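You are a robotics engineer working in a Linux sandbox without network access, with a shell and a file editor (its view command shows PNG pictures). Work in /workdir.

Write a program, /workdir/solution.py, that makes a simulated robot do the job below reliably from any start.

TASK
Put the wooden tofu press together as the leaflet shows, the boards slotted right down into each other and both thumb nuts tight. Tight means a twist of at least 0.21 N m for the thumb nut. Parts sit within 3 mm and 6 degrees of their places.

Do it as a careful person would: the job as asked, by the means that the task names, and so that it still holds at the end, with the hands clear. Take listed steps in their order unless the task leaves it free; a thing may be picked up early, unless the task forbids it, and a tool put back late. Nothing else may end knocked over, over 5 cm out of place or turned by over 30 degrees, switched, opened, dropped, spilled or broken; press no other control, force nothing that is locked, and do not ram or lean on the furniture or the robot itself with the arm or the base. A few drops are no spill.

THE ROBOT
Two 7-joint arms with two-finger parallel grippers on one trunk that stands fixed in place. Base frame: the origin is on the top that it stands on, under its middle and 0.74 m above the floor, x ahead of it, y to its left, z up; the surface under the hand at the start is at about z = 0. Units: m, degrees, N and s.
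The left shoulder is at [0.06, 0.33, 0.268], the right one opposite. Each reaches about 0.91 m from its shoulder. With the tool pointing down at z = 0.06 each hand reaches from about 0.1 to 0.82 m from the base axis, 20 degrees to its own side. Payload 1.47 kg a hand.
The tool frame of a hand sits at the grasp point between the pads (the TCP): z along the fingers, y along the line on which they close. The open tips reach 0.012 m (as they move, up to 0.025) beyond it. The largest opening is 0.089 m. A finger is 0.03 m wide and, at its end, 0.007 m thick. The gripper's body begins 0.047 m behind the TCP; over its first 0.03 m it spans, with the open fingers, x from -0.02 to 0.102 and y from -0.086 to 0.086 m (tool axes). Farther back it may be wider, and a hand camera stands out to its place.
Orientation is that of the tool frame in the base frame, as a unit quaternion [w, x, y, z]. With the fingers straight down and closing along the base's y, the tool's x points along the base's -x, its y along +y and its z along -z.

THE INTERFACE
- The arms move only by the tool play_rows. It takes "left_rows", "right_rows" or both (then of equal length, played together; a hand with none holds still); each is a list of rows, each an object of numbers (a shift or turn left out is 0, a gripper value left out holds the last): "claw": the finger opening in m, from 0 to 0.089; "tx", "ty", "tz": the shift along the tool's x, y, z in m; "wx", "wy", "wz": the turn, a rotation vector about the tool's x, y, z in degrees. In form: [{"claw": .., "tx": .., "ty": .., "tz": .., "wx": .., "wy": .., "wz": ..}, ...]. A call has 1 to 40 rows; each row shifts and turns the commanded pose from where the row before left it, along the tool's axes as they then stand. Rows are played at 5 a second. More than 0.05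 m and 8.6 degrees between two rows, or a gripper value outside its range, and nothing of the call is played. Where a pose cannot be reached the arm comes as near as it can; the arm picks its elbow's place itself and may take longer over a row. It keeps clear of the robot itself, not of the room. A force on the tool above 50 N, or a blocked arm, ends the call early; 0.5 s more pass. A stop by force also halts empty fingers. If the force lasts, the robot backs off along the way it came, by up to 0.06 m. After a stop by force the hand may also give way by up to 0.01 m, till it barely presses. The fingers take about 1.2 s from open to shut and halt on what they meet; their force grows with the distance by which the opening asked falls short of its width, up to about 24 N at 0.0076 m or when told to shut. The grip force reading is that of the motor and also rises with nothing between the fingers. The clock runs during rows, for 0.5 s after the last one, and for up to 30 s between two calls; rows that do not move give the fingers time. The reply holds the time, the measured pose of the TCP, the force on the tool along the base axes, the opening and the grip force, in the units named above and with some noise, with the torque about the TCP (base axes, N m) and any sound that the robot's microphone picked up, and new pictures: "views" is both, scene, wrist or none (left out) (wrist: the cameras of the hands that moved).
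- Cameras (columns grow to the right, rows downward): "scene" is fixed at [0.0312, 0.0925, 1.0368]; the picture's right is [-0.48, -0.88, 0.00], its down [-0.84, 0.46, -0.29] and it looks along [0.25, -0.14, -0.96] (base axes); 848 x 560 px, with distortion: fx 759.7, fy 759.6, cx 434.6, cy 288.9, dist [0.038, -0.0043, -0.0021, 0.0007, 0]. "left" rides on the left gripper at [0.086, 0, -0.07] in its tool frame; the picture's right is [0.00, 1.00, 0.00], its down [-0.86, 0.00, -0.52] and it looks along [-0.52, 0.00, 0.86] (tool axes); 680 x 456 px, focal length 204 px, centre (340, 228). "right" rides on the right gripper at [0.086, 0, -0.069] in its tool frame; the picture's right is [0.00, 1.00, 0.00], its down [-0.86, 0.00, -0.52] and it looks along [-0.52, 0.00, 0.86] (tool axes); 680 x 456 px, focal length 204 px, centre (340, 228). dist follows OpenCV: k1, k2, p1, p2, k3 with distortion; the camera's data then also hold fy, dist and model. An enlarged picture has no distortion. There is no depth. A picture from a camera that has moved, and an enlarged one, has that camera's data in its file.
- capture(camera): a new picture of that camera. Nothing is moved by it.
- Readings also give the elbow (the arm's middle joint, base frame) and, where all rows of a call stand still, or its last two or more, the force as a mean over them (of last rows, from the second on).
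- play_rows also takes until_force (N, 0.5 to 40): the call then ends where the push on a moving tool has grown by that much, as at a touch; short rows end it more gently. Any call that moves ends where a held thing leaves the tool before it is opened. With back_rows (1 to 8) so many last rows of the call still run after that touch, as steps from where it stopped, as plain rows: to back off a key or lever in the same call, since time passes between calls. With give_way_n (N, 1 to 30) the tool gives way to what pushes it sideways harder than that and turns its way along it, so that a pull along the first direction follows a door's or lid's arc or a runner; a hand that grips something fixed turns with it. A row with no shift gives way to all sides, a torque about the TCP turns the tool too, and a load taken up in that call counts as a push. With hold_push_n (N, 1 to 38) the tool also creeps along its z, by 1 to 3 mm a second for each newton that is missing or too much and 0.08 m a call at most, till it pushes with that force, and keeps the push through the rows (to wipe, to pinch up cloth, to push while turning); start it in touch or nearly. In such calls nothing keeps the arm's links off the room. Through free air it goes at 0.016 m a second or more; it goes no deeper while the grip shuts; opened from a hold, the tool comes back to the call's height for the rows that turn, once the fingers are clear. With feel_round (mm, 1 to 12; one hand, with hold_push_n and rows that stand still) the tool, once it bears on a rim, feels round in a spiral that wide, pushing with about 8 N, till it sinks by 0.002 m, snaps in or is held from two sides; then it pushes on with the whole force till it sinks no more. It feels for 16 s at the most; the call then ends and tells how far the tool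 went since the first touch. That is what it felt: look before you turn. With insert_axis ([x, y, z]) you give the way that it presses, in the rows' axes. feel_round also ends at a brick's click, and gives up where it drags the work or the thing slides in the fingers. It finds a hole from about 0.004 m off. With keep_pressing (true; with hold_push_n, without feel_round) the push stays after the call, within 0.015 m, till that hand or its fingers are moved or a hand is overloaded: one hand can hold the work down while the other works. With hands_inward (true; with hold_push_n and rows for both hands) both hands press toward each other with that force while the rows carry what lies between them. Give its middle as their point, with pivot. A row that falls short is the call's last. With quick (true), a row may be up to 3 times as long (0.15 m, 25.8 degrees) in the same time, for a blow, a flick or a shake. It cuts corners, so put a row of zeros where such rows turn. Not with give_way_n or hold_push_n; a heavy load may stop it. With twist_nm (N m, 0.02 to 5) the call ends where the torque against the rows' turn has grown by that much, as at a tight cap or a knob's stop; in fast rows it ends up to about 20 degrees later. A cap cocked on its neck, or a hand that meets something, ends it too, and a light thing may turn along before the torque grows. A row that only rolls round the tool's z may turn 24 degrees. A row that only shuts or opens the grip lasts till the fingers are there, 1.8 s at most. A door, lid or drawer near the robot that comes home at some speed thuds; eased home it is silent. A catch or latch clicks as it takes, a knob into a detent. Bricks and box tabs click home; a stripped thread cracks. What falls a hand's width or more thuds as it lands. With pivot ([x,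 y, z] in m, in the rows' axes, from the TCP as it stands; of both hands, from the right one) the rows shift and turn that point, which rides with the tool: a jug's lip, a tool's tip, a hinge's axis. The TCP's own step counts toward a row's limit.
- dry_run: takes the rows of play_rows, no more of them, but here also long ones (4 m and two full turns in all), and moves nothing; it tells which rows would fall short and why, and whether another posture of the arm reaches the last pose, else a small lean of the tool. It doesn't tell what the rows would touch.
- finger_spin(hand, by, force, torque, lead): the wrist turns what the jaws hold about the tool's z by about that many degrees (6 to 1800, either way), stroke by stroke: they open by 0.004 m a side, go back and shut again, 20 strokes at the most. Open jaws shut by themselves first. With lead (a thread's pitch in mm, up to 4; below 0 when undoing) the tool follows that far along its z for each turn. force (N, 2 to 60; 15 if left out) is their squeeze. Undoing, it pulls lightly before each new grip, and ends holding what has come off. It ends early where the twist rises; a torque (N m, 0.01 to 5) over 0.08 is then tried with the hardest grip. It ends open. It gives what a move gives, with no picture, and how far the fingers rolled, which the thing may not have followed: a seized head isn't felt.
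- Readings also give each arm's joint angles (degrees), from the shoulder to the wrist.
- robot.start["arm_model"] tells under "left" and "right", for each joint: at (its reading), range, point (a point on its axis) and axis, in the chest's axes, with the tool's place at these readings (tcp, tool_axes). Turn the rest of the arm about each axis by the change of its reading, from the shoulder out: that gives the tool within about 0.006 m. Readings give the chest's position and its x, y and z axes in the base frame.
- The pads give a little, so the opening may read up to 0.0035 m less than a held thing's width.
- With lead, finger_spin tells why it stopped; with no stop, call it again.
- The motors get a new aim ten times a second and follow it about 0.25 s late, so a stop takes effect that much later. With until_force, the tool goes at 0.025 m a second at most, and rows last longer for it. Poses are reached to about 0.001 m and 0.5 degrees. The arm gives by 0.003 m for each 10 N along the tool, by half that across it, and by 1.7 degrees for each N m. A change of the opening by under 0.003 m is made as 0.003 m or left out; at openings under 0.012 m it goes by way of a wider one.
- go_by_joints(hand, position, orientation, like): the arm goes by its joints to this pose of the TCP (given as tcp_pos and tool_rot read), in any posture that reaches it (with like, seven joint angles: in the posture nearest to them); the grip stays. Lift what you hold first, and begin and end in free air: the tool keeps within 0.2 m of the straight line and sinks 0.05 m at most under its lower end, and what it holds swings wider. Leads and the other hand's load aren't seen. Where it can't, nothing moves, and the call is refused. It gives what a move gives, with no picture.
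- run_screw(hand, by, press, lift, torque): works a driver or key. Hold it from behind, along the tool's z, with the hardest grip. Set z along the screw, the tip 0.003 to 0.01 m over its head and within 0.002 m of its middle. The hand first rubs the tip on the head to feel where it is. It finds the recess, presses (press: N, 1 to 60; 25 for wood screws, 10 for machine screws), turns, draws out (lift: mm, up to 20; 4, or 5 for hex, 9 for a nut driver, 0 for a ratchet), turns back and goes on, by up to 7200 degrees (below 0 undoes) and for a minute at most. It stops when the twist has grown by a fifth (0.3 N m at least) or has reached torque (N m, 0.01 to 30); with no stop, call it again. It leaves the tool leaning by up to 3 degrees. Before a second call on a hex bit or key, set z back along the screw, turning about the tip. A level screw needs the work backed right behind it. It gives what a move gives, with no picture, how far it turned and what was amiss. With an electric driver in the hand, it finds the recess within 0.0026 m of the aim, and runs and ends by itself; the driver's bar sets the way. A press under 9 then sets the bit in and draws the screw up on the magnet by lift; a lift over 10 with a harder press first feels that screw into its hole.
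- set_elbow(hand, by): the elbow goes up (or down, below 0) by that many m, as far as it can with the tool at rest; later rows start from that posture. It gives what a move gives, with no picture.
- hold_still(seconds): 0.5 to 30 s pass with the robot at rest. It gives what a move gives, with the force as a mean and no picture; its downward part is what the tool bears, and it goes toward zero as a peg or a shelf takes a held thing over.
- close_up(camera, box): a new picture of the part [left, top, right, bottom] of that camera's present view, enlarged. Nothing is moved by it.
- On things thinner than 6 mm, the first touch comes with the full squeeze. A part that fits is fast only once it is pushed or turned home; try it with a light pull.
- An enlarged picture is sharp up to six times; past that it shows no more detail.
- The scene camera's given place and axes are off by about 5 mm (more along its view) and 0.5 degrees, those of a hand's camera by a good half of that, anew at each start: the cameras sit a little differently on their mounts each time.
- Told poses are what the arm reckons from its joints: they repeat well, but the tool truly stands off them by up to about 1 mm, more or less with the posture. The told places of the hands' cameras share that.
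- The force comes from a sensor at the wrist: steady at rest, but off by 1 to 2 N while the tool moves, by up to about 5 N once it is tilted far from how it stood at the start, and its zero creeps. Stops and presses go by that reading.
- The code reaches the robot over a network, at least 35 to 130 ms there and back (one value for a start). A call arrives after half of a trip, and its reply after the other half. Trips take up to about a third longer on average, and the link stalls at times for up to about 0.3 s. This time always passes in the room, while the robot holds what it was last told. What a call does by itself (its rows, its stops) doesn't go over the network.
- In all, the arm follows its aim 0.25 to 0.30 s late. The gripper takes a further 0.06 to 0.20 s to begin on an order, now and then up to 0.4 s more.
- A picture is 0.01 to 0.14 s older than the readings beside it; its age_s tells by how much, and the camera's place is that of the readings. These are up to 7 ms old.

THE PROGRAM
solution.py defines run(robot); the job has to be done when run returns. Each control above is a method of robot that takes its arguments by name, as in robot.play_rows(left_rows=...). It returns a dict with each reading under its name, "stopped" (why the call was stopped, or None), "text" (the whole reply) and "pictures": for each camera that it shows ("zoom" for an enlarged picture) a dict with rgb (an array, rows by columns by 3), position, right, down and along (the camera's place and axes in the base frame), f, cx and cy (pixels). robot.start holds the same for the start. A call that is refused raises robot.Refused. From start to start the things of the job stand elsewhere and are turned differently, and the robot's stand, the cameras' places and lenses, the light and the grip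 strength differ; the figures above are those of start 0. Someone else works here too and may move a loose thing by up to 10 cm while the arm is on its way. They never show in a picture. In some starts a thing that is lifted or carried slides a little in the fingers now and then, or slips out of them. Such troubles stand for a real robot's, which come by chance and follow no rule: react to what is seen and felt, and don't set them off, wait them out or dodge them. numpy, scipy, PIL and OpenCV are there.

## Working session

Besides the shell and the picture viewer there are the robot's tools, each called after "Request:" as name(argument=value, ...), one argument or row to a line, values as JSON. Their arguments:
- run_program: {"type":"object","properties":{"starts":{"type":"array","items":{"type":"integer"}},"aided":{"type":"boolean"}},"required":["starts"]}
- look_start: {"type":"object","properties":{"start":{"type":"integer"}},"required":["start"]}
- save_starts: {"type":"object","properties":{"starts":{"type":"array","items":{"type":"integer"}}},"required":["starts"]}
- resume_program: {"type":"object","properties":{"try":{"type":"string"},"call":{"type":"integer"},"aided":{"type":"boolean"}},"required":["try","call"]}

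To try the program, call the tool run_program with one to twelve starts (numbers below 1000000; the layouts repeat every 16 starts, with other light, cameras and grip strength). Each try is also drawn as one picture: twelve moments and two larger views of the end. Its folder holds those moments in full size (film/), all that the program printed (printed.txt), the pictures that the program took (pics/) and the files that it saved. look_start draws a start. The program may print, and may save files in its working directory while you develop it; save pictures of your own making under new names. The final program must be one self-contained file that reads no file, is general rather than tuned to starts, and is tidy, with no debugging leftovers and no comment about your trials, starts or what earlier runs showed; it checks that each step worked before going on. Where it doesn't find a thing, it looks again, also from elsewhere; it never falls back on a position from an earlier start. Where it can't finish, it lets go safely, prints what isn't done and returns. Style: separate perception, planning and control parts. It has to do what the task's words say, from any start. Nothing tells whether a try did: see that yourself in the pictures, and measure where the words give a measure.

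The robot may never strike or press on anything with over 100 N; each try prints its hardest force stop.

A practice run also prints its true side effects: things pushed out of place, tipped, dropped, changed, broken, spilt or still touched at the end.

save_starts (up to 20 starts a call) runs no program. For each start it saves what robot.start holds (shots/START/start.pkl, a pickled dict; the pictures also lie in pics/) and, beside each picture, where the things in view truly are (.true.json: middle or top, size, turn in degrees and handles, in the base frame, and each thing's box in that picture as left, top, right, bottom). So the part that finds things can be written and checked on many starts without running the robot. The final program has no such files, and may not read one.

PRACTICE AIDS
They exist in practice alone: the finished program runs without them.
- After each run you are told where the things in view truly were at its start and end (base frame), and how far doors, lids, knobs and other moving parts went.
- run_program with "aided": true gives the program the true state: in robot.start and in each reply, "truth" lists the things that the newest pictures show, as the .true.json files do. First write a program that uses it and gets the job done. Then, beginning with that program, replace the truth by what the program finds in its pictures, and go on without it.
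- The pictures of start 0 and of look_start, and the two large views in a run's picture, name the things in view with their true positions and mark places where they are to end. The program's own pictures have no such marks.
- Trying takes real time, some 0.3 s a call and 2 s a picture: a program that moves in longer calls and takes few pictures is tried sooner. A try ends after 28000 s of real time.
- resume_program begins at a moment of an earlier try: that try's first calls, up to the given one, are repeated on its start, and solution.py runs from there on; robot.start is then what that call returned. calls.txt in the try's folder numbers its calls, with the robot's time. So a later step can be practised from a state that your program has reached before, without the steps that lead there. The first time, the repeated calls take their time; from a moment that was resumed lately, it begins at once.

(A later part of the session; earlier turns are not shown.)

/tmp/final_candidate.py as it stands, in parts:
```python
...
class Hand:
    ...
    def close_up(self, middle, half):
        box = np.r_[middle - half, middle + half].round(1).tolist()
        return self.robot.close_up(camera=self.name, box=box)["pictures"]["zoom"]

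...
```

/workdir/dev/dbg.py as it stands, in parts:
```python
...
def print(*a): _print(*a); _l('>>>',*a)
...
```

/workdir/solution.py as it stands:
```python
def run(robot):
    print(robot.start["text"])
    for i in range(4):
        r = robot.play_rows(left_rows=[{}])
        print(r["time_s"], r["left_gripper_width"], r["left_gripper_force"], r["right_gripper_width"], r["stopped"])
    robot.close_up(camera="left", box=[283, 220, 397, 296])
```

```bash
cd /workdir; cp /tmp/final_candidate.py solution.py; cat dev/dbg.py | head -150; grep -l "left the tool" runs/*/log.txt | wc -l; grep -h -B1 -A3 "left the tool" runs/04*/log.txt runs/05*/log.txt | cut -c1-220 | head -120
```

```text
# ---- development logging (not part of the final program)
import pickle,time,os,re
np.set_printoptions(precision=2,suppress=True,linewidth=220)
_LOG=open('log.txt','w',buffering=1); _S=dict(n=0,calls=0,t=0.0); _print=print
_TR=open('track.txt','w',buffering=1)
def _l(*a): _print('%4d %6.1f'%(_S['calls'],_S['t']),*a,file=_LOG)
def print(*a): _print(*a); _l('>>>',*a)
def mmdeg(v): return np.r_[v[:3]/MM,v[3:]/DEG]
def _draw(view,shape,place,bl):
    im=np.clip(view.rgb[...,::-1],0,255).astype(np.uint8).copy()
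    pts,pix,nrm=seen_edges(view,shape,place,bl)
    if len(pts):
        way,c=nearest_edges(view,pix,nrm,1.5)
        for p,w,k in zip(pix,way,c):
            cv2.circle(im,tuple(np.round(p*16).astype(int)),16,(0,255,0) if abs(w)<1.3 and k>EDGE_CONTRAST else (0,0,255),-1,cv2.LINE_AA,4)
    return im
_fe=fit_edges
def fit_edges(views,shape,guess,sigma,pivot=None,blockers=(),search=True):
    f=_fe(views,shape,guess,sigma,pivot,blockers,search); _S['last']=(views,shape,guess,blockers); _S['args']=(sigma,pivot); return f
_KINDS={'tofu press base':BASE,'drain plate':PLATE,'long side board':LONG_BOARD,'short end board':SHORT_BOARD,'wooden plunger':PLUNGER,'press bar':BAR,'rubber buffer':BUFFER,'thumb nut':NUT,'leaflet':LEAFLET,'lr':RACKS[LONG_BOARD],'sr':RACKS[SHORT_BOARD]}
def _name(shape):
    for n,k in _KINDS.items():
        if k.shape is shape: return n
    if shape is MAST: return 'mast'
    return next((o/1000 for o in range(-2,92) if gripper_shape(o/1000) is shape),None)
def _err(shape,place):
    n=_name(shape); c=apply(place,(0,0,np.ptp(np.vstack(shape.corners)[:,2])/2))
    e=[(c-t['centre'])@place[:3,:3]/MM for t in _S.get('truth') or [] if t['name']==n]
    tl=[t['tilt'] for t in _S.get('truth') or [] if t['name']==n]; i=np.argmin(np.linalg.norm(e,axis=1)) if e else 0
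    return 'ERR %s'%e[i].round(1)+(' tilt %.0f/%d'%(tilt_of(place)/DEG,tl[i]) if tl[i]>2 or tilt_of(place)>.05 else '') if e else ''
_vi=View.__init__
def _view_init(v,picture,frame): _vi(v,picture,frame); v.picture={k:picture[k] for k in ('f','cx','cy')}; v.picture['rgb']=np.clip(picture['rgb'],0,255).astype(np.uint8)
View.__init__=_view_init
def _pack(v):
    p=v.picture
    return dict(png=cv2.imencode('.png',np.clip(np.asarray(p['rgb']),0,255).astype(np.uint8))[1],f=p['f'],cx=p['cx'],cy=p['cy'],frame=v.frame,covered=cv2.imencode('.png',v.covered)[1])
def _wrap_sight(name):
    fn=globals()[name]
    def w(hand,world,*a):
        f=fn(hand,world,*a); views,shape,guess,bl=_S['last']; _S['n']+=1
        tag=name[6:]; d=offset(guess,f.pose)
        if tag=='held': d=offset(pose(guess[:3,3],hand.tool[:3,:3]),f.pose@pose(turn=guess[:3,:3].T@hand.tool[:3,:3])); tag+='%.1f'%(a[-1]/MM)
        _l('  see#%d'%_S['n'],tag,'s%.2f w%.2f n%d'%(f.support,f.weakest,f.count),mmdeg(d),_err(shape,f.pose))
        os.makedirs('d',exist_ok=True)
        pickle.dump(dict(views=[_pack(v) for v in views],shape=_name(shape),guess=guess,args=_S['args'],bl=[(_name(s),p) for s,p in bl],pose=f.pose,truth=_S.get('truth')),open('d/%03d.pkl'%_S['n'],'wb'))
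        cv2.imwrite('d/%03d_%s.jpg'%(_S['n'],tag),np.hstack([cv2.resize(_draw(v,shape,f.pose,bl),(680,456)) for v in views]),[1,80])
        return f
    globals()[name]=w
for _n in [n for n in list(globals()) if n.startswith('sight_')]: _wrap_sight(_n)
def _wrap(cls,name,before=None,after=None):
    fn=getattr(cls,name)
    def w(self,*a,**k):
        if before: before(self,*a,**k)
        r=fn(self,*a,**k)
        if after: after(self,r,*a,**k)
        return r
    setattr(cls,name,w)
def _after_read(h,r,reply):
    _S['t']=reply.get('time_s',_S['t']); h.force=np.array(reply[h.name+'_force'])
    if h.stopped: _l('  stop',h.name,re.sub(r'stopped in | \(\w+ hand\)|the force on the tool changed by as much as was asked|; the commanded.*','',h.stopped)[:90],'F',h.force,'op %.1f'%(h.opening/MM),'z %.1f'%(h.tool[2,3]/MM))
    if reply.get('heard'): _l('  HEARD',reply['heard'])
    _TR.write('%d %s %s %.4f\n'%(_S['calls'],h.name,' '.join('%.4f'%x for x in h.posture),h.opening))
    _S['grip']=reply.get(h.name+'_gripper_force')
_wrap(Hand,'read',after=_after_read)
_wrap(Hand,'calibrate',after=lambda h,f:_l('cal',h.name,'%.2f'%f.support,mmdeg(offset(h.told_mount,h.mount))))
_wrap(Fitter,'press_home',after=lambda f,r:_l('  PRESSED',r))
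_wrap(Taker,'slide',before=lambda t:_l('== SLIDE',t.kind.name,t.hand.name,t.thing.pose[:3,3]/MM,t.transfer.shift/MM,'cost %.1f'%t.transfer.cost))
_wrap(Hand,'swing',after=lambda h,r,p:not len(p) or h.arm.apart(h.posture,p[-1])<.035 or _l('  swing failed',h.name,np.degrees(h.posture).round(),np.degrees(p).round()))
def _after_play(h,r,rows,**k):
    if 'hold_push_n' in k and 'wz' in rows[0]: _S.setdefault('tw',[]).append((h.twist,h.opening,h.force[2]))
_wrap(Hand,'play',after=_after_play)
_wrap(Hand,'mean_twist',after=lambda h,r,c:_S.__setitem__('rest',r))
_wrap(Screwer,'brisk_stroke',after=lambda s,r:_S.__setitem__('spins',_S.get('spins',0)+1))
def _after_slow(s,r):
    t=np.array(_S.pop('tw')); _l('  SLOW after',_S.get('spins'),'borne %.3f'%r,'rest %.3f'%_S['rest'],'tw',' '.join('%d'%round(100*(x-_S['rest'])) for x in t[:,0]),'| op',' '.join('%d'%round(x*1e4-300) for x in t[:,1]),'| Fz %.1f'%t[:,2].mean())
_wrap(Screwer,'slow_stroke',after=_after_slow)
_wrap(Taker,'take',before=lambda t:(_S.__setitem__('spins',0),_l('== TAKE',t.kind.name,t.hand.name,'cost %.1f'%t.transfer.cost,t.thing.pose[:3,3]/MM,'tilt %.0f'%(tilt_of(t.thing.pose)/DEG),'grasp',mmdeg(offset(DOWN,inverse(t.grasp.held)))[[0,4]])))
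_wrap(Taker,'grip',after=lambda t,r:_l('  gripped %.1f'%(t.hand.opening/MM),_S['grip'],mmdeg(offset(inverse(t.grasp.held),inverse(t.hand.load.held)))))
_wrap(Fitter,'approach',before=lambda f:_l('-- FIT',f.kind.name))
_wrap(Fitter,'line_up',after=lambda f,r,h,a:_l('  lined %.0f'%(h/MM),mmdeg(offset(raised(f.target,h),f.hand.part))))
_wrap(Fitter,'lower',after=lambda f,r,h:_l('  lowered %.0f:'%(h/MM),mmdeg(offset(f.target,f.hand.part)),'F',f.hand.force,'op %.1f'%(f.hand.opening/MM)))
def _before_survey(s,world,wanted,hints):
    os.makedirs('d',exist_ok=True); T=lambda ts:[(_name(t.kind.shape),t.pose) for t in ts if t]
    pickle.dump(dict(wide=[_pack(v) for v in s.wide],sharp=[_pack(v) for v in s.sharp],base=T([world.base]),built=T(world.built),wanted=[_name(k.shape) for k in wanted],hints=hints,loose=T(world.loose),standing=T(world.standing),truth=_S.get('truth')),open('d/%03d_survey.pkl'%(_S['n']+1),'wb'))
def _after_survey(s,r,world,wanted,hints):
    _S['n']+=1; os.makedirs('d',exist_ok=True)
    _l('SURVEY#%d'%_S['n'],r,[(t.kind.name[:7],*(t.pose[:2,3]/MM).round().tolist(),round(yaw_of(t.pose)/DEG),*(['z%.0f t%.0f'%(t.pose[2,3]/MM,tilt_of(t.pose)/DEG),_err(t.kind.shape,t.pose)] if tilt_of(t.pose)>.01 else [])) for t in ([world.base] if world.base else [])+world.loose+world.standing])
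    ims=[np.clip(v.rgb[...,::-1],0,255).astype(np.uint8) for v in s.sharp]
    cv2.imwrite('d/%03d_survey.jpg'%_S['n'],np.vstack(ims))
_wrap(Survey,'update',before=_before_survey,after=_after_survey)
class _Robot:
    def __init__(s,r): s.r=r; s.start=r.start; s.Refused=r.Refused
    def __getattr__(s,n):
        f=getattr(s.r,n)
        def w(**k):
            _S['calls']+=1
            try:
                r=f(**k)
                if r.get('truth'): _S['truth']=r['truth']['things'] if isinstance(r['truth'],dict) else r['truth']
                return r
            except s.r.Refused as e: _l('  REFUSED',n,str(e)[:200]); raise
        return w
_run=run
def run(robot):
    t=time.time(); _run(_Robot(robot)); _l('real %.0f s'%(time.time()-t))
_wrap(Fitter,'take_over',before=lambda f,t:_l('== TAKE OVER',f.kind.name,t.thing.pose[:3,3]/MM))
_ho=hand_over
def hand_over(crew,giver,posture): _l('== HAND OVER',giver.name); _ho(crew,giver,posture)
_sd=set_down
def set_down(crew,hand,reach): _l('== SET DOWN',hand.load.kind.name,reach.part[:3,3]/MM,'tilt %.0f'%(tilt_of(reach.part)/DEG)); _sd(crew,hand,reach)
import resource
_wrap(Job,'clear_hands',after=lambda j,r:_l('peak MB',resource.getrusage(resource.RUSAGE_SELF).ru_maxrss//1024))
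def _after_move(h,r,*goals,**k):
    if not r and not h.stopped: _l('  SHORT',h.name,mmdeg(offset(h.tool,goals[-1])),np.degrees(h.posture).round(),_S.get('text','').replace('\n',' ')[:0]+str(_S.get('notes')))
_wrap(Hand,'move',after=_after_move)
_wrap(Hand,'read',before=lambda h,reply:_S.update(text=reply.get('text',''),notes=[l[:250] for l in reply.get('text','').split('\n') if not re.match(r'left_|right_|chest|time_s',l)]))
34
  68  124.3   gripped 8.1 28.5 [ 0.85  0.    0.9   0.   -0.48  0.  ]
  70  127.1   stop right row 4: the held thing left the tool F [ 0.  -0.1  0.3] op 0.0 z 155.2
  70  127.1 >>> Setback: the long board is not between the fingers.
  87  133.1 SURVEY#20 True [('base', 269.0, -251.0, 89), ('long bo', 354.0, -404.0, 5), ('short b', 252.0, -559.0, 163), ('short b', 239.0, -599.0, 163), ('plunger', 445.0, 26.0, 98), ('press b', 390.0, -175.0, 101), ('b
  87  133.1 == TAKE long board right cost 0.5 [ 354.13 -445.88   16.87] grasp [-0.83  5.  ]
--
 134  244.1   gripped 8.1 28.0 [-0.28  0.    0.53  0.   -0.05  0.  ]
 136  246.9   stop right row 5: the held thing left the tool F [ 0.   0.3 -0.7] op 0.0 z 145.1
 136  246.9 >>> Setback: the long board is not between the fingers.
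 153  252.5 SURVEY#42 True [('base', 268.0, -251.0, 90), ('short b', 252.0, -559.0, 163), ('short b', 239.0, -599.0, 163), ('plunger', 445.0, 26.0, 98), ('press b', 390.0, -175.0, 101), ('buffer', 437.0, -327.0, 0), ('bu
 153  252.5 == TAKE long board right cost 0.8 [ 360.07 -403.06   16.9 ] grasp [  1.68 -10.  ]
--
 452  824.1   gripped 30.8 28.4 [-0.02  0.    0.15  0.   -0.4   0.  ]
 454  828.3   stop right row 10: the held thing left the tool F [-1.   0.3 -0.3] op 0.0 z 207.1
 454  828.3   HEARD thud
 454  828.3 >>> Setback: the thumb nut is not between the fingers.
 470  831.9 SURVEY#172 True [('base', 268.0, -249.0, 90), ('thumb n', 110.0, -257.0, -10), ('thumb n', 208.0, 628.0, 0), ('leaflet', 578.0, -295.0, -95), ('long ra', 355.0, -425.0, 6), ('short r', 245.0, -578.0, 163)]
--
 281  473.9   gripped 28.1 28.4 [ 0.77  0.   -0.38  0.    0.25  0.  ]
 282  475.4   stop right row 5: the held thing left the tool F [-1.1 -0.7 -0.6] op 0.0 z 42.4
 283  477.0 >>> Setback: the press bar does not come free.
 300  484.9 SURVEY#112 True [('base', 270.0, -247.0, 89), ('press b', 392.0, -171.0, 101), ('buffer', 329.0, -10.0, 0), ('buffer', 438.0, -323.0, 0), ('thumb n', 116.0, -438.0, 13), ('thumb n', 113.0, -254.0, -11), ('lea
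 300  484.9 == TAKE press bar right cost 0.6 [ 392.3  -170.86    0.  ] grasp [  6.68 -10.  ]
--
 510  900.8 == SET DOWN thumb nut [350. 175.   0.]
 511  904.9   stop left stopped: the held thing left the tool F [0.7 1.1 0.3] op 0.0 z 229.7
 511  904.9   HEARD thud
 511  904.9   swing failed left [ 93.   2. -18. 118.  14.  49.  86.] [[ 66.  -6.  -7. 115.   3.  71. -32.]
 [ 32. -11.   5. 130. -11.  77. -32.]]
--
  46   64.9   see#4 loose s0.95 w0.95 n192 [-0.12  0.4   0.17  0.    0.    0.  ] ERR [ 0.1  0.7 -0.1]
  48   67.0   stop left row 1: the held thing left the tool F [ 0.5  0.1 -0.1] op 21.5 z 27.6
  48   67.0   gripped 21.5 1.9 [0.2  0.   0.75 0.   0.   0.  ]
  51   71.2   see#5 held0.5 s0.89 w0.82 n121 [-0.21 -0.02  0.08 -0.    0.2  -0.  ] ERR [ 0.1 -0.  -0.1]
  51   71.2   see#6 held6.0 s0.92 w0.91 n125 [-0.39  0.02  0.28  0.    0.24 -0.  ] ERR [ 0.3  0.  -0.3]
--
  80  121.8   see#9 loose s0.89 w0.86 n181 [-0.16  0.32  0.2   0.    0.    0.  ] ERR [-0.3 -0.6  0.3]
  81  124.2   stop right row 1: the held thing left the tool F [0.1 0.1 0.2] op 26.3 z 28.4
  82  125.0   gripped 21.1 1.7 [-0.91  0.    0.33  0.   -0.08  0.  ]
  85  129.0   see#10 held0.5 s0.85 w0.83 n116 [0.04 0.02 0.1  0.01 0.3  0.  ] ERR [-0.6 -0.3  0.5]
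  85  129.0   see#11 held6.0 s0.83 w0.82 n114 [-0.06  0.02  0.25  0.01  0.41  0.  ] ERR [-0.5 -0.3  0.3]
--
 352  787.1   see#59 held6.0 s0.29 w0.26 n68 [ 4.4  -0.04 -5.21 -0.   -1.78 -0.09] ERR [-1.8 -0.   3.9] tilt 24/25
 353  791.5   stop right row 6: the held thing left the tool F [-0.7  0.9  0.5] op 0.0 z 105.7
 353  791.5 >>> Setback: the thumb nut is not between the fingers.
 371  800.5 SURVEY#60 True [('base', 274.0, 28.0, 100), ('long bo', 369.0, -186.0, 11), ('long bo', 361.0, -144.0, 11), ('short b', 320.0, -319.0, 4), ('short b', 318.0, -277.0, 4), ('plunger', 349.0, 270.0, 160), ('pres
 371  800.5    TRUE [([148.0, 27.0, 12.0], 33, 115.0), ([186.0, 70.0, 9.0], 180, -128.0)]
--
 430  962.9   gripped 31.9 28.1 [ 0.15  0.    0.48  0.   -0.15  0.  ]
 432  966.8   stop left row 10: the held thing left the tool F [-0.2  0.5  0.6] op 0.0 z 206.6
 432  966.8   HEARD thud
 432  966.8 >>> Setback: the thumb nut is not between the fingers.
 448  971.0 SURVEY#71 True [('base', 274.0, 29.0, 100), ('long bo', 369.0, -185.0, 11), ('long bo', 361.0, -144.0, 11), ('short b', 321.0, -318.0, 4), ('short b', 318.0, -276.0, 4), ('plunger', 349.0, 271.0, 160), ('pres
--
 240  393.3   gripped 22.1 28.0 [ 0.08  0.    0.21  0.   -0.38  0.  ]
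 242  396.3   stop left row 5: the held thing left the tool F [-0.2  0.  -0.2] op 0.0 z 171.7
 242  396.3 >>> Setback: the plunger is not between the fingers.
 259  401.5 SURVEY#96 True [('base', 260.0, -105.0, 92), ('plunger', 449.0, 197.0, 58), ('press b', 391.0, 14.0, 79), ('buffer', 82.0, -35.0, 0), ('buffer', 174.0, 53.0, 0), ('thumb n', 170.0, -265.0, -15), ('thumb n', 1
 259  401.5 == TAKE plunger left cost 0.1 [448.81 196.55  -0.06] tilt 0 grasp [0. 0.]
--
 269  451.1   gripped 22.1 28.1 [ 0.47  0.    0.63  0.   -0.1   0.  ]
 271  453.9   stop left row 4: the held thing left the tool F [-0.2 -0.1  0. ] op 0.0 z 133.2
 271  453.9 >>> Setback: the plunger is not between the fingers.
 290  464.4 SURVEY#99 True [('base', 259.0, -107.0, 91), ('plunger', 449.0, 195.0, 56), ('press b', 392.0, 13.0, 79), ('buffer', 82.0, -37.0, 0), ('buffer', 173.0, 52.0, 0), ('thumb n', 14.0, -162.0, -10), ('thumb n', 17
 291  497.1 == TAKE plunger left cost 0.1 [448.77 195.09  -0.07] tilt 0 grasp [0. 0.]
--
 430  746.7   see#155 loose s0.93 w0.92 n183 [-0.41  0.42  0.29  0.    0.    0.  ] 
 432  749.4   stop left row 1: the held thing left the tool F [ 0.3 -0.4 -0.2] op 21.6 z 28.2
 432  749.4   gripped 21.6 4.1 [-0.62  0.    0.55  0.    0.32  0.  ]
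 435  753.7   see#156 held0.5 s0.71 w0.55 n103 [-0.27 -0.07  0.04  0.    0.11 -0.  ] 
 435  753.7   see#157 held6.0 s0.75 w0.61 n110 [-0.6  -0.02  0.33 -0.    0.06 -0.  ] 
--
 282  465.6   gripped 27.9 24.3 [ 0.19  0.   -0.21  0.   -0.09  0.  ]
 284  469.1   stop right row 8: the held thing left the tool F [-0.8 -0.2  0.3] op 0.0 z 155.8
 284  469.1 >>> Setback: the press bar is not between the fingers.
 301  474.6 SURVEY#112 True [('base', 252.0, -35.0, 90), ('buffer', 220.0, 200.0, 0), ('buffer', 145.0, -22.0, 0), ('thumb n', 128.0, -154.0, 19), ('thumb n', 91.0, -250.0, -17), ('press b', 398.0, -8.0, 73, 'z13 t90', '
 301  474.6 == TAKE press bar right cost 0.0 [397.78  -7.65  13.21] tilt 90 grasp [30.  0.]
--
 362  611.1   gripped 21.7 3.2 [-0.07  0.    0.22  0.   -0.13  0.  ]
 364  614.6   stop right row 7: the held thing left the tool F [-0.6  0.6 -0.3] op 20.1 z 163.6
 364  614.6 >>> Setback: the right hand was stopped on its way.
 382  623.0 SURVEY#135 True [('base', 252.0, -35.0, 90), ('buffer', 220.0, 200.0, 0), ('thumb n', 128.0, -154.0, 20), ('thumb n', 91.0, -251.0, 21), ('leaflet', 589.0, -17.0, -98), ('long ra', 327.0, -228.0, 8), ('short 
 382  623.0 -- FIT buffer
--
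 618 1094.3   gripped 31.9 24.0 [ 0.15  0.   -0.16  0.    0.2   0.  ]
 620 1097.2   stop left row 5: the held thing left the tool F [-0.3  0.3 -0.7] op 0.0 z 102.6
 620 1097.2 >>> Setback: the thumb nut is not between the fingers.
 637 1104.0 SURVEY#196 True [('base', 252.0, -36.0, 90), ('thumb n', 383.0, 213.0, 159, 'z16 t179', ''), ('leaflet', 588.0, -18.0, -98), ('long ra', 327.0, -228.0, 8), ('short r', 344.0, -362.0, 23)]
 637 1104.0 == TAKE thumb nut left cost 3.2 [383.31 212.98  16.43] tilt 179 grasp [-13.71   0.  ]
--
 424  756.2   gripped 32.0 27.6 [0.34 0.   0.06 0.   0.33 0.  ]
 426  759.6   stop right row 7: the held thing left the tool F [ 0.  -0.5 -0.6] op 0.0 z 163.6
 426  759.6 >>> Setback: the thumb nut is not between the fingers.
 444  766.5 SURVEY#169 True [('base', 260.0, -206.0, 93), ('thumb n', 119.0, -456.0, 8), ('thumb n', 252.0, -516.0, 8), ('leaflet', 595.0, -224.0, -88), ('long ra', 364.0, -409.0, 1), ('short r', 416.0, -547.0, 17)]
 444  766.5 == TAKE thumb nut right cost 0.4 [ 252.22 -516.37    0.  ] tilt 0 grasp [0. 0.]
--
  65  111.9   gripped 8.1 22.6 [ 0.24  0.    0.09  0.   -0.08  0.  ]
  67  115.5   stop right row 9: the held thing left the tool F [0.3 0.2 0.2] op 0.0 z 240.2
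  67  115.5   HEARD thud
  67  115.5 >>> Setback: the long board is not between the fingers.
  83  119.0 SURVEY#20 True [('base', 266.0, 11.0, 79), ('long bo', 404.0, -149.0, 176), ('short b', 370.0, -343.0, 24), ('short b', 352.0, -305.0, 24), ('plunger', 424.0, 224.0, 87), ('press b', 451.0, -1.0, 95), ('buffe
--
 170  268.9   gripped 8.0 28.3 [-0.52  0.    0.25  0.   -0.13  0.  ]
 172  271.8   stop right row 5: the held thing left the tool F [ 0.6 -0.2 -0.3] op 0.0 z 135.7
 172  271.8 >>> Setback: the short board is not between the fingers.
 192  282.4 SURVEY#61 True [('base', 199.0, 31.0, 161), ('short b', 308.0, -280.0, 14), ('plunger', 420.0, 229.0, 62), ('press b', 381.0, 17.0, 102), ('buffer', 185.0, -113.0, 0), ('buffer', 112.0, 191.0, 0), ('thumb n',
 192  282.4 == TAKE short board left cost 3.8 [ 307.88 -280.24    9.98] tilt 0 grasp [-55.5   0. ]
--
 246  409.4   gripped 21.8 27.3 [0.51 0.   0.42 0.   0.09 0.  ]
 248  413.5   stop left row 11: the held thing left the tool F [ 0.3 -0.2 -0.4] op 0.0 z 245.5
 248  413.5   HEARD thud
 248  413.5 >>> Setback: the plunger is not between the fingers.
 264  416.9 SURVEY#97 True [('base', 209.0, -57.0, 90), ('plunger', 345.0, 177.0, 13), ('press b', 326.0, -45.0, 79), ('buffer', 196.0, 90.0, 0), ('buffer', -33.0, 236.0, 0), ('thumb n', 36.0, -95.0, -6), ('thumb n', 144
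--
 341  583.2   gripped 28.1 27.9 [ 0.19  0.   -0.83  0.    0.33  0.  ]
 343  586.5   stop right row 8: the held thing left the tool F [ 0.2 -0.4  0. ] op 0.0 z 165.1
 343  586.5 >>> Setback: the press bar is not between the fingers.
 362  594.6 SURVEY#119 True [('base', 209.0, -57.0, 90), ('press b', 395.0, -5.0, 92), ('buffer', 197.0, 90.0, 0), ('buffer', -32.0, 235.0, 0), ('thumb n', 37.0, -96.0, -7), ('thumb n', 145.0, -224.0, -8), ('leaflet', 54
 363  626.8 == TAKE press bar right cost 0.1 [394.69  -5.48  -0.01] tilt 0 grasp [0. 0.]
--
```

```bash
cd /workdir; cat dev/drill.py; cat dev/cfg.py; cat dev/build.py
```

```text
# ---- dev: drop one kind of part again and again, and recover it up to the point where it would be built in
def run(robot):
    t=time.time(); r=_Robot(robot); job=Job(r); crew,world=job.crew,job.world
    rng=np.random.default_rng(int(abs(robot.start['pictures']['left']['rgb'].sum()))%100000)
    crew.wake(); crew.take_stock(LOOKOUTS[0])
    bx=round(world.base.pose[1,3]*100); kinds=CFG(world); count=[0]
    class Done(Exception): pass
    for kind in kinds:
        first=[s for s in STEPS if s.kind is kind]; rest=[s for s in STEPS if s.kind is not kind]; STEPS[:]=first+rest
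        class F:
            def __init__(s,crew,hand,step,reach): s.h=hand
            def build_in(s):
                h=s.h; count[0]+=1; _l('#### READY',count[0],kind.name)
                if count[0]>DROPS: job.put_aside(h,job.chooser.stopovers(kind)); raise Done
                z=rng.uniform(.05,.16); p=next(job.planner.free_places(kind,h.part)); rc=job.planner.placing(h.arm,h.load,Step(kind,None),p)
                if rc: crew.travel(h,rc.posture)
                else: z=max(z,.15)
                h.move(raised(h.tool,z-h.part[2,3])@pose(turn=(rng.normal(0,.15),rng.normal(0,.3),0)),until_force=6)
                m={'tx':rng.normal(0,.006),'ty':rng.normal(0,.004),'wy':rng.normal(0,2.5)}
                h.play([{'claw':h.opening+.012,**m}]*3+[{}]*2); h.play([{'claw':0.0}]*1+[{}]*4); _l('DROPPED at',h.part[:3,3]/MM); _S['focus']=h.part; h.check_load(); h.let_go(.06); raise Setback('dropped')
            def take_over(s,t): raise Setback('take over')
        globals()['Fitter']=F; count[0]=0; _S['focus']=None; job.SETBACKS=4*DROPS; job.MOVES=10*DROPS
        try: job.build()
        except Done: pass
        job.clear_hands()
    _l('real %.0f s'%(time.time()-t))
def _truth_after(s,r,world,wanted,hints):
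    n=_name(wanted[0].shape); _l('   TRUE',[((np.array(t['centre'])/MM).round().tolist(),t['tilt'],t['yaw']) for t in _S.get('truth') or [] if t['name']==n])
_wrap(Survey,'update',after=_truth_after)

_fs=Chooser.for_step
def _for_step(c,step):
    if _S.get('focus') is not None:
        c.world.loose_ones=lambda k:sorted(World.loose_ones(c.world,k),key=lambda t:distance(t.pose,_S['focus']))[:1]
    try: return _fs(c,step)
    finally: c.world.__dict__.pop('loose_ones',None)
Chooser.for_step=_for_step
_sd2=set_down
def set_down(crew,hand,reach): _S['focus']=reach.part; _sd2(crew,hand,reach)
DROPS=5
def CFG(world):
    table={(273,28):[NUT],(266,10):[BUFFER],(211,-56):[PLUNGER],(225,46):[LONG_BOARD],(277,-91):[SHORT_BOARD],(262,-106):[NUT],(261,-207):[BAR,PLATE],(204,132):[PLUNGER],(101,163):[BUFFER]}
    return table[min(table,key=lambda k:np.hypot(*(world.base.pose[:2,3]/MM-k)))]
import glob,sys
# usage: build.py [dev files appended...]
src='\n\n\n'.join(open(f).read().strip('\n') for f in sorted(glob.glob('/workdir/src/*.py')))+'\n'
for f in sys.argv[1:]: src+='\n\n'+open(f).read()
open('/workdir/solution.py','w').write(src); compile(src,'solution.py','exec'); print(len(src.splitlines()),'lines')
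```

```bash
cd /workdir; grep -H "left the tool" runs/*/log.txt | grep -v "op 0.0" | cut -c1-170; echo; grep -H "gripped 2[01]\.[0-9] [0-9]\.[0-9] " runs/04[5-9]*/log.txt runs/05*/log.txt | awk '{print $5,$6}' | sort | uniq -c | sort -k3 -n | awk '{printf "%s/%s(%s) ",$2,$3,$1}'; echo; grep -H "gripped" runs/*/log.txt | awk '{if ($6<15) print $5}' | sort -n | uniq -c | tr '\n' ' '
```

```text
runs/030_start49/log.txt:  32   53.3   stop left row 5: the held thing left the tool F [-0.2  0.4 -0.1] op 45.1 z 40.3
runs/030_start49/log.txt:  57  100.3   stop left row 5: the held thing left the tool F [0.1 0.1 0. ] op 5.9 z 109.4
runs/031_start57/log.txt:  36   61.3   stop right stopped: the held thing left the tool F [-0.2  0.6  0.1] op 24.8 z 216.2
runs/031_start57/log.txt:  59  105.8   stop right row 4: the held thing left the tool F [-0.2 -0.1 -0.1] op 42.8 z 41.0
runs/031_start63/log.txt:  39   64.7   stop left row 3: the held thing left the tool F [-0.1  0.1  0.3] op 22.9 z 185.2
runs/036_start35/log.txt: 121  286.4   stop left row 1: the held thing left the tool F [ 0.  -0.2 -0.5] op 21.6 z 27.9
runs/043_start0/log.txt:  48   67.0   stop left row 1: the held thing left the tool F [ 0.5  0.1 -0.1] op 21.5 z 27.6
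runs/043_start0/log.txt:  81  124.2   stop right row 1: the held thing left the tool F [0.1 0.1 0.2] op 26.3 z 28.4
runs/045_start107/log.txt: 432  749.4   stop left row 1: the held thing left the tool F [ 0.3 -0.4 -0.2] op 21.6 z 28.2
runs/045_start110/log.txt: 364  614.6   stop right row 7: the held thing left the tool F [-0.6  0.6 -0.3] op 20.1 z 163.6
runs/046_start115/log.txt: 402  660.9   stop left row 15: the held thing left the tool F [ 1.6  0.6 -0.9] op 21.2 z 146.6
runs/047_start121/log.txt:  38   68.1   stop right stopped: the held thing left the tool F [-0.1  0.  -0.1] op 20.7 z 217.1
runs/048_start129/log.txt: 306  505.2   stop left row 9: the held thing left the tool F [-0.4 -0.2  0.6] op 21.3 z 154.5
runs/054_start157/log.txt: 359  610.2   stop right row 23: the held thing left the tool F [ 0.6 -0.1  1.5] op 21.3 z 136.5
runs/054_start161/log.txt: 337  564.0   stop left row 8: the held thing left the tool F [ 0.6 -1.3 -0.6] op 20.1 z 172.1
runs/054_start162/log.txt:  36   67.8   stop right row 10: the held thing left the tool F [ 0.3  0.4 -0.4] op 33.3 z 205.1
runs/054_start164/log.txt:  36   67.6   stop left row 7: the held thing left the tool F [-0.1 -0.1  0. ] op 13.3 z 143.5

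21.2/0.7(1) 21.3/1.3(1) 21.1/1.4(1) 21.1/1.5(1) 21.3/1.5(2) 21.2/1.6(1) 21.3/1.6(1) 21.1/1.7(1) 21.1/1.8(1) 21.3/1.8(1) 21.2/1.9(1) 21.3/1.9(1) 21.6/1.9(2) 21.3/2.1(1) 21.8/2.1(1) 21.1/2.1(2) 21.2/2.1(2) 21.3/2.2(1) 21.6/2.2(1) 21.2/2.2(2) 21.7/2.3(1) 21.3/2.3(2) 21.2/2.4(1) 21.6/2.4(1) 21.6/2.5(1) 21.1/2.6(1) 21.2/2.6(1) 21.6/2.6(2) 21.1/2.7(1) 21.2/2.7(1) 21.3/2.7(1) 21.5/2.7(1) 21.8/2.7(1) 21.6/2.7(2) 21.7/2.7(2) 21.6/2.8(1) 21.1/2.8(2) 20.8/2.9(1) 21.2/2.9(1) 21.6/2.9(1) 21.7/2.9(1) 21.2/3.0(1) 21.7/3.0(1) 21.6/3.0(2) 21.2/3.1(1) 21.5/3.1(1) 21.7/3.1(1) 21.8/3.1(1) 21.7/3.2(1) 21.8/3.2(1) 21.2/3.3(1) 21.3/3.3(1) 21.6/3.3(5) 21.6/3.4(1) 21.8/3.4(1) 21.2/3.5(1) 21.5/3.5(1) 21.6/3.5(1) 21.5/3.6(1) 21.6/3.6(1) 21.7/3.6(1) 21.6/3.7(1) 21.7/3.8(1) 21.6/3.9(1) 21.5/4.0(1) 21.6/4.1(1) 21.7/4.2(1) 
      1 [-0.4       1 20.8      27 21.1      23 21.2      18 21.3      18 21.5      43 21.6      11 21.7       7 21.8       1 22.0 
```

```bash
cd /workdir; grep -n "soft" src/*; cat > solution.py <<'EOF'
def run(robot):
    def show(tag, r):
        print(tag, r["time_s"], r["left_gripper_width"], r["left_gripper_force"], r["left_force"], r["stopped"])
    box = [283, 220, 397, 296]
    for claw in (0.0205, 0.019, 0.017, 0.0, 0.0205, 0.019, 0.017, 0.0):
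        show("shut %.4f" % claw, robot.play_rows(left_rows=[{"claw": claw}]))
        for i in range(2):
            show("   still", robot.play_rows(left_rows=[{}]))
        robot.close_up(camera="left", box=box)
        show("   open", robot.play_rows(left_rows=[{"claw": 0.036}]))
EOF
```

```text
src/22_kit.py:148:    soft: bool = False
src/22_kit.py:206:              flips=True, soft=True)
src/44_plan.py:342:        if gaps.min() < min(3 * MM, gaps[0] - MM) or (would_tip and holds) or thing.kind.soft:
src/54_handle.py:46:        hand.set_opening(self.grasp.width - 1.5 * MM if self.kind.soft else 0.0)
src/54_handle.py:97:    if fit.support < 0.35 and load.kind.soft:
```

Request:
resume_program(
  try="055_start1012",
  call=349,
)

```text
start 1012: the program ran to its end; ended at 659 s after 40 calls; force stops 0; side effects: none; picture: runs/057_start1012/film.png
truly, at the start (base frame, m): tofu press base middle [0.268, -0.062, 0.067], turned -102.0 degrees; drain plate middle [0.373, 0.162, 0.006], turned -34.0 degrees; long side board middle [0.378, -0.263, 0.04], turned -178.0 degrees; short end board middle [0.191, -0.402, 0.035], turned -159.0 degrees; long side board middle [0.379, -0.305, 0.04], turned -178.0 degrees; short end board middle [0.206, -0.441, 0.035], turned -159.0 degrees; wooden plunger middle [0.135, 0.213, 0.029], turned 47.0 degrees; press bar middle [0.38, -0.085, 0.007], turned -90.0 degrees; rubber buffer middle [0.422, -0.129, 0.008], turned 113.0 degrees; rubber buffer middle [0.129, -0.031, 0.008], turned 61.0 degrees; thumb nut middle [0.191, -0.275, 0.009], turned 71.0 degrees; thumb nut middle [0.314, -0.378, 0.009], turned 78.0 degrees; leaflet middle [0.554, -0.014, 0.133], turned -91.0 degrees; short board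 rack middle [0.199, -0.421, 0.01], turned -69.0 degrees; iron pot prong middle [0.345, 0.325, 0.044], turned -180.0 degrees; iron pot prong middle [0.345, 0.365, 0.044], turned -180.0 degrees
truly, at the end (base frame, m): tofu press base middle [0.268, -0.062, 0.067], turned -102.0 degrees; drain plate middle [0.268, -0.063, 0.029], turned -102.0 degrees; long side board middle [0.234, -0.055, 0.043], turned -102.0 degrees; short end board middle [0.278, -0.008, 0.048], turned -12.0 degrees; long side board middle [0.301, -0.069, 0.043], turned -102.0 degrees; short end board middle [0.256, -0.115, 0.048], turned 168.0 degrees; wooden plunger middle [0.268, -0.06, 0.064], turned -102.0 degrees; press bar middle [0.268, -0.061, 0.102], turned 78.0 degrees; rubber buffer middle [0.249, -0.148, 0.117], turned 64.0 degrees; rubber buffer middle [0.129, -0.03, 0.008], turned 67.0 degrees; thumb nut middle [0.191, -0.275, 0.009], turned 71.0 degrees; thumb nut middle [0.314, -0.378, 0.009], turned 78.0 degrees; long board rack middle [0.379, -0.284, 0.01], turned -88.0 degrees; burner cap middle [0.215, 0.345, 0.008], turned 90.0 degrees; short board rack middle [0.199, -0.421, 0.01], turned -69.0 degrees; iron pot prong middle [0.345, 0.325, 0.044], turned -180.0 degrees
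shut 0.0205 627.2 0.02 21.0 [0.0, -0.1, 0.6] None
   still 627.8 0.03 0.5 [-0.3, 0.2, 0.7] stopped in row 1 (left hand): the held thing left the tool; the commanded pose is now the measured one
   still 628.6 0.0211 3.2 [-0.1, 0.1, 0.6] None
   open 629.8 0.0359 0.1 [0.1, -0.1, 0.5] None
shut 0.0190 631.1 0.0211 5.5 [0.0, 0.0, 0.5] None
   still 631.9 0.0211 5.9 [0.0, 0.3, 0.6] None
   still 632.6 0.0211 6.0 [-0.2, 0.2, 0.6] None
   open 633.8 0.0355 0.0 [0.2, 0.1, 0.5] None
shut 0.0170 635.5 0.0204 11.1 [0.0, 0.0, 0.7] None
   still 636.2 0.0204 11.0 [0.1, 0.2, 0.6] None
   still 637.0 0.0204 10.8 [-0.2, 0.1, 0.8] None
   open 638.2 0.0359 0.1 [0.0, 0.0, 0.5] None
shut 0.0000 639.6 0.0196 23.5 [-0.1, 0.1, 0.6] None
   still 640.3 0.0196 24.3 [-0.1, 0.2, 0.3] None
   still 641.1 0.0196 24.0 [0.0, 0.2, 0.6] None
   open 642.3 0.0355 0.1 [0.0, 0.0, 0.6] None
shut 0.0205 643.4 0.0211 1.1 [0.1, 0.1, 0.4] None
   still 644.2 0.0211 1.6 [0.0, 0.2, 0.5] None
   still 644.9 0.0211 1.4 [-0.2, -0.1, 0.5] None
   open 646.2 0.0363 0.1 [0.0, 0.1, 0.3] None
shut 0.0190 647.5 0.0207 5.6 [-0.1, 0.3, 0.5] None
   still 648.3 0.0207 5.8 [-0.3, 0.1, 0.4] None
   still 649.0 0.0207 6.0 [0.0, 0.1, 0.8] None
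   open 650.2 0.0355 0.0 [-0.2, 0.3, 0.5] None
shut 0.0170 651.9 0.0204 11.4 [0.0, 0.1, 0.3] None
   still 652.6 0.0204 10.3 [-0.2, 0.0, 0.6] None
   still 653.4 0.0204 10.3 [0.0, -0.1, 0.1] None
   open 654.6 0.0359 0.1 [0.0, 0.3, 0.4] None
shut 0.0000 656.0 0.0192 24.4 [-0.2, 0.4, 0.3] None
   still 656.7 0.0192 24.0 [0.0, 0.1, 0.2] None
   still 657.5 0.0192 23.4 [-0.1, 0.4, 0.5] None
   open 658.7 0.0355 0.0 [-0.2, 0.2, 0.3] None
```

```bash
cd /workdir; cp /tmp/final_candidate.py solution.py; P=runs/057_start1012/pics; ls $P | grep zoom.png | tail -8; python3 mont.py pics/a.png 4 450 $(ls $P/*zoom.png | tail -8); sed -n 330,350p src/44_plan.py; sed -n 135,254p src/22_kit.py
```

```text
395_zoom.png
400_zoom.png
405_zoom.png
410_zoom.png
415_zoom.png
420_zoom.png
425_zoom.png
430_zoom.png
                     if self.holding_out(pick.arm, pick.grasp) is not None), None)

    def sweep_gaps(self, thing, shift):
        """The gaps round the thing's skin, one row for each stage of a shift."""
        sweep = apply(thing.pose, thing.kind.shape.skin(8 * MM)) + np.linspace(0, shift, 9)[:, None]
        to_feet = ball_gaps(as_balls(sweep[..., None, :]), self.feet)
        return np.minimum(Room(self.world.solids(thing)).gaps(sweep, far=0.03), to_feet)

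    def slide_cost(self, thing, shift):
        """The cost of taking the thing up after it has been slid by that shift; infinite if something is in the way."""
        holds, gaps = thing.kind.holds_for(thing.pose), self.sweep_gaps(thing, shift).min(1)
        would_tip = apply(thing.pose, thing.kind.corners)[:, 2].max() > 0.04
        if gaps.min() < min(3 * MM, gaps[0] - MM) or (would_tip and holds) or thing.kind.soft:
            return np.inf
        if not holds:
            return 0.0
        pick = next(self.picks(thing, shifted(thing.pose, shift), holds, holds[0].cost + 0.3), None)
        return pick.cost if pick else np.inf

    def nudge_cost(self, thing, shift):
        """A rough cost for a shift toward open space, on which the thing may tip, turn or ride over what it meets."""
              for way in ways_round(pose(), 2)))


@dataclass(frozen=True, eq=False)
class Kind:
    """A sort of thing. Its frame is at the middle of its foot."""
    name: str
    shape: Shape
    colour: str
    turns: int = 2             # how many ways round it is the same
    holds: tuple = ()
    side_holds: tuple = ()     # on its top and foot; from these, the other hand has to take it over
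    flips: bool = False        # it is the same upside down
    soft: bool = False

    @property
    def corners(self):
        return np.vstack(self.shape.corners)

    @property
    def middle(self):
        return Z_AXIS * self.corners[:, 2].max() / 2

    @property
    def round(self):
        return self.turns > 2

    @property
    def footprint(self):
        """Length, width and the y of the middle of what it is first known by: its slab, or a card's foot."""
        length, width, _ = np.ptp(self.shape.corners[0], axis=0)
        return (length, 0.012, 0.006 - width / 2) if self.turns == 1 else (length, width, 0.0)

    @property
    def slab(self):
        return 0.0 if self.turns == 1 else self.shape.corners[0][:, 2].max()

    @property
    def rests(self):
        """The ways in which a round part may lie on the table, as its poses in the frame of a place."""
        by_upside = {round(hold.rest[2, 2]): hold.rest for hold in self.holds}
        return [way @ rest for rest in by_upside.values() for way in ways_round(pose(), 12 if on_its_side(rest) else 1)]

    def holds_for(self, place):
        """The holds that are meant for a part that rests in that pose."""
        return tuple(hold for hold in self.holds + self.side_holds if (place @ inverse(hold.rest))[2, 2] > 0.8)

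    def plainest(self, place):
        """Of the poses that look alike, one that is right way up and, for a round part on its side, has a level y."""
        if self.round and on_its_side(place):
            return place @ flat(0, 0, wrapped(np.arctan2(place[2, 1], place[2, 0]), np.pi))
        return place @ pose(2 * self.middle, (np.pi, 0, 0)) if self.flips and place[2, 2] < 0 else place

    def carrying(self, things):
        """This thing with others on it, given as (kind, pose) pairs in its frame."""
        shapes = [(self.shape, np.eye(4))] + [(kind.shape, place) for kind, place in things]
        return replace(self, shape=Shape.joined(shapes))


BASE = Kind("base", base_shape(), "dark")
PLATE = Kind("drain plate", plate_shape(), "white", 2, (Hold(57 * MM, 2.5 * MM, (0, 30 * MM)),), flips=True)
LONG_BOARD = Kind("long board", board_shape(144 * MM, 60 * MM, CROSSING_X, True), "pale", 2,
                  board_holds(60 * MM, 25 * MM, 144 * MM), side_holds(BOARD_THICKNESS, 60 * MM, (20 * MM, 35 * MM)))
SHORT_BOARD = Kind("short board", board_shape(104 * MM, 50 * MM, GROOVE_Y, False), "orange", 2,
                   board_holds(50 * MM, 40 * MM, 104 * MM), side_holds(BOARD_THICKNESS, 50 * MM, (10 * MM, 35 * MM)))
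PLUNGER = Kind("plunger", plunger_shape(), "pale", 2,
               (Hold(22 * MM, 41 * MM, (0, 10 * MM)), Hold(22 * MM, 20 * MM, (0, 0), 80 * DEG, cost=3),
                Hold(60 * MM, 20 * MM, (0, 0), 80 * DEG, flat(0, 0, 90 * DEG), 3)))
BAR = Kind("press bar", bar_shape(), "dark", 2, (Hold(28 * MM, 2.5 * MM, (0, 30 * MM)),),
           side_holds(28 * MM, 14 * MM, (30 * MM, 50 * MM)), flips=True)
BUFFER = Kind("buffer", collar_shape(11 * MM, 4.6 * MM, 16 * MM), "green", 16, collar_holds(22 * MM, 16 * MM),
              flips=True, soft=True)
ON_ITS_HEAD = Hold(31 * MM, 2 * MM, (0, 0), 50 * DEG, pose((0, 0, 18 * MM), (np.pi, 0, 0)), 2)
NUT = Kind("thumb nut", nut_shape(), "black", 8, (*collar_holds(31 * MM, 18 * MM), ON_ITS_HEAD))
LEAFLET = Kind("leaflet", leaflet_shape(), "white", 1)
RACKS = {LONG_BOARD: Kind("long rack", rack_shape(144 * MM), "orange"),
         SHORT_BOARD: Kind("short rack", rack_shape(104 * MM), "orange")}
RACK_SLOTS = [pose((0, side * RACK_Y, RACK_FLOOR)) for side in (-1, 1)]
SLOT_LEANS = [pose((0, side * 2 * MM, MM), (side * 18 * DEG, 0, 0)) for side in (-1, 1)]    # a knocked board's poses


@dataclass(frozen=True, eq=False)
class Step:
    """Setting a part down: on its seat in the base's frame or, out of the leaflet's steps, on the table."""
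    kind: Kind
    seat: np.ndarray
    gates: tuple = (0.0,)      # the heights above the seat at which it enters something, the highest first
    push: float = 5.0          # newtons
    holds: tuple = ()          # a narrower choice than the part's own, where the seat asks for that
    entry: float = None        # it may be let go this far into its last gate, and is not drawn out again from there
    play: tuple = (0.7 * MM, 0.7 * MM)    # how far apart the tries lie, along its x and y
    feels: bool = False        # where it sticks, it may be rubbed round under a firm push to find its way in
    screwed: bool = False

    def accepts(self, held):
        """Whether a round part that has this pose in the tool's frame is held straight enough for the step."""
        if not (self.kind.round and self.holds):
            return True
        return -held[2, 2] > np.cos(self.holds[0].lean + 8 * DEG) and not (self.screwed and abs(held[0, 3]) > 3.5 * MM)


def both_sides(kind, x, y, z, yaw, *rest, **named):
    return [Step(kind, flat(side * x, side * y, yaw, z), *rest, **named) for side in (-1, 1)]


STEPS = [
    Step(PLATE, flat(0, 0, 0, BASE_TOP), (9 * MM,), 10.0, feels=True),
    *both_sides(LONG_BOARD, 0, GROOVE_Y, 12 * MM, 0, (22 * MM, 10 * MM), 10.0, feels=True),
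    # Between a post and the long boards there is no room for a finger, so a short board is held by its end.
    *both_sides(SHORT_BOARD, CROSSING_X, 0, BASE_TOP, 90 * DEG, (50 * MM, 25 * MM), 4.0,
                (Hold(BOARD_THICKNESS, 22 * MM, (55.5 * MM, 55.5 * MM), 0.0),), 1.8 * MM, (3 * MM, MM)),
    # The plunger has play in the box, and a harder push would make it skid off the middle.
    Step(PLUNGER, flat(0, 0, 0, 34 * MM), (38 * MM,), 4.0, feels=True),
    Step(BAR, flat(0, 0, 0, POST_SHOULDER), (POST_TOP - POST_SHOULDER,), 10.0, feels=True),
    # A hand that leans more would show its camera too little of the base.
    *both_sides(BUFFER, POST_X, 0, POST_SHOULDER + 14 * MM, 0, (26 * MM,), 6.0,
                (replace(BUFFER.holds[0], lean=10 * DEG),), 16 * MM),
    *both_sides(NUT, POST_X, 0, POST_SHOULDER + 30 * MM, 0, (10 * MM,), 4.0, (replace(NUT.holds[0], lean=0.0),),
                1 * MM, screwed=True),
]
```

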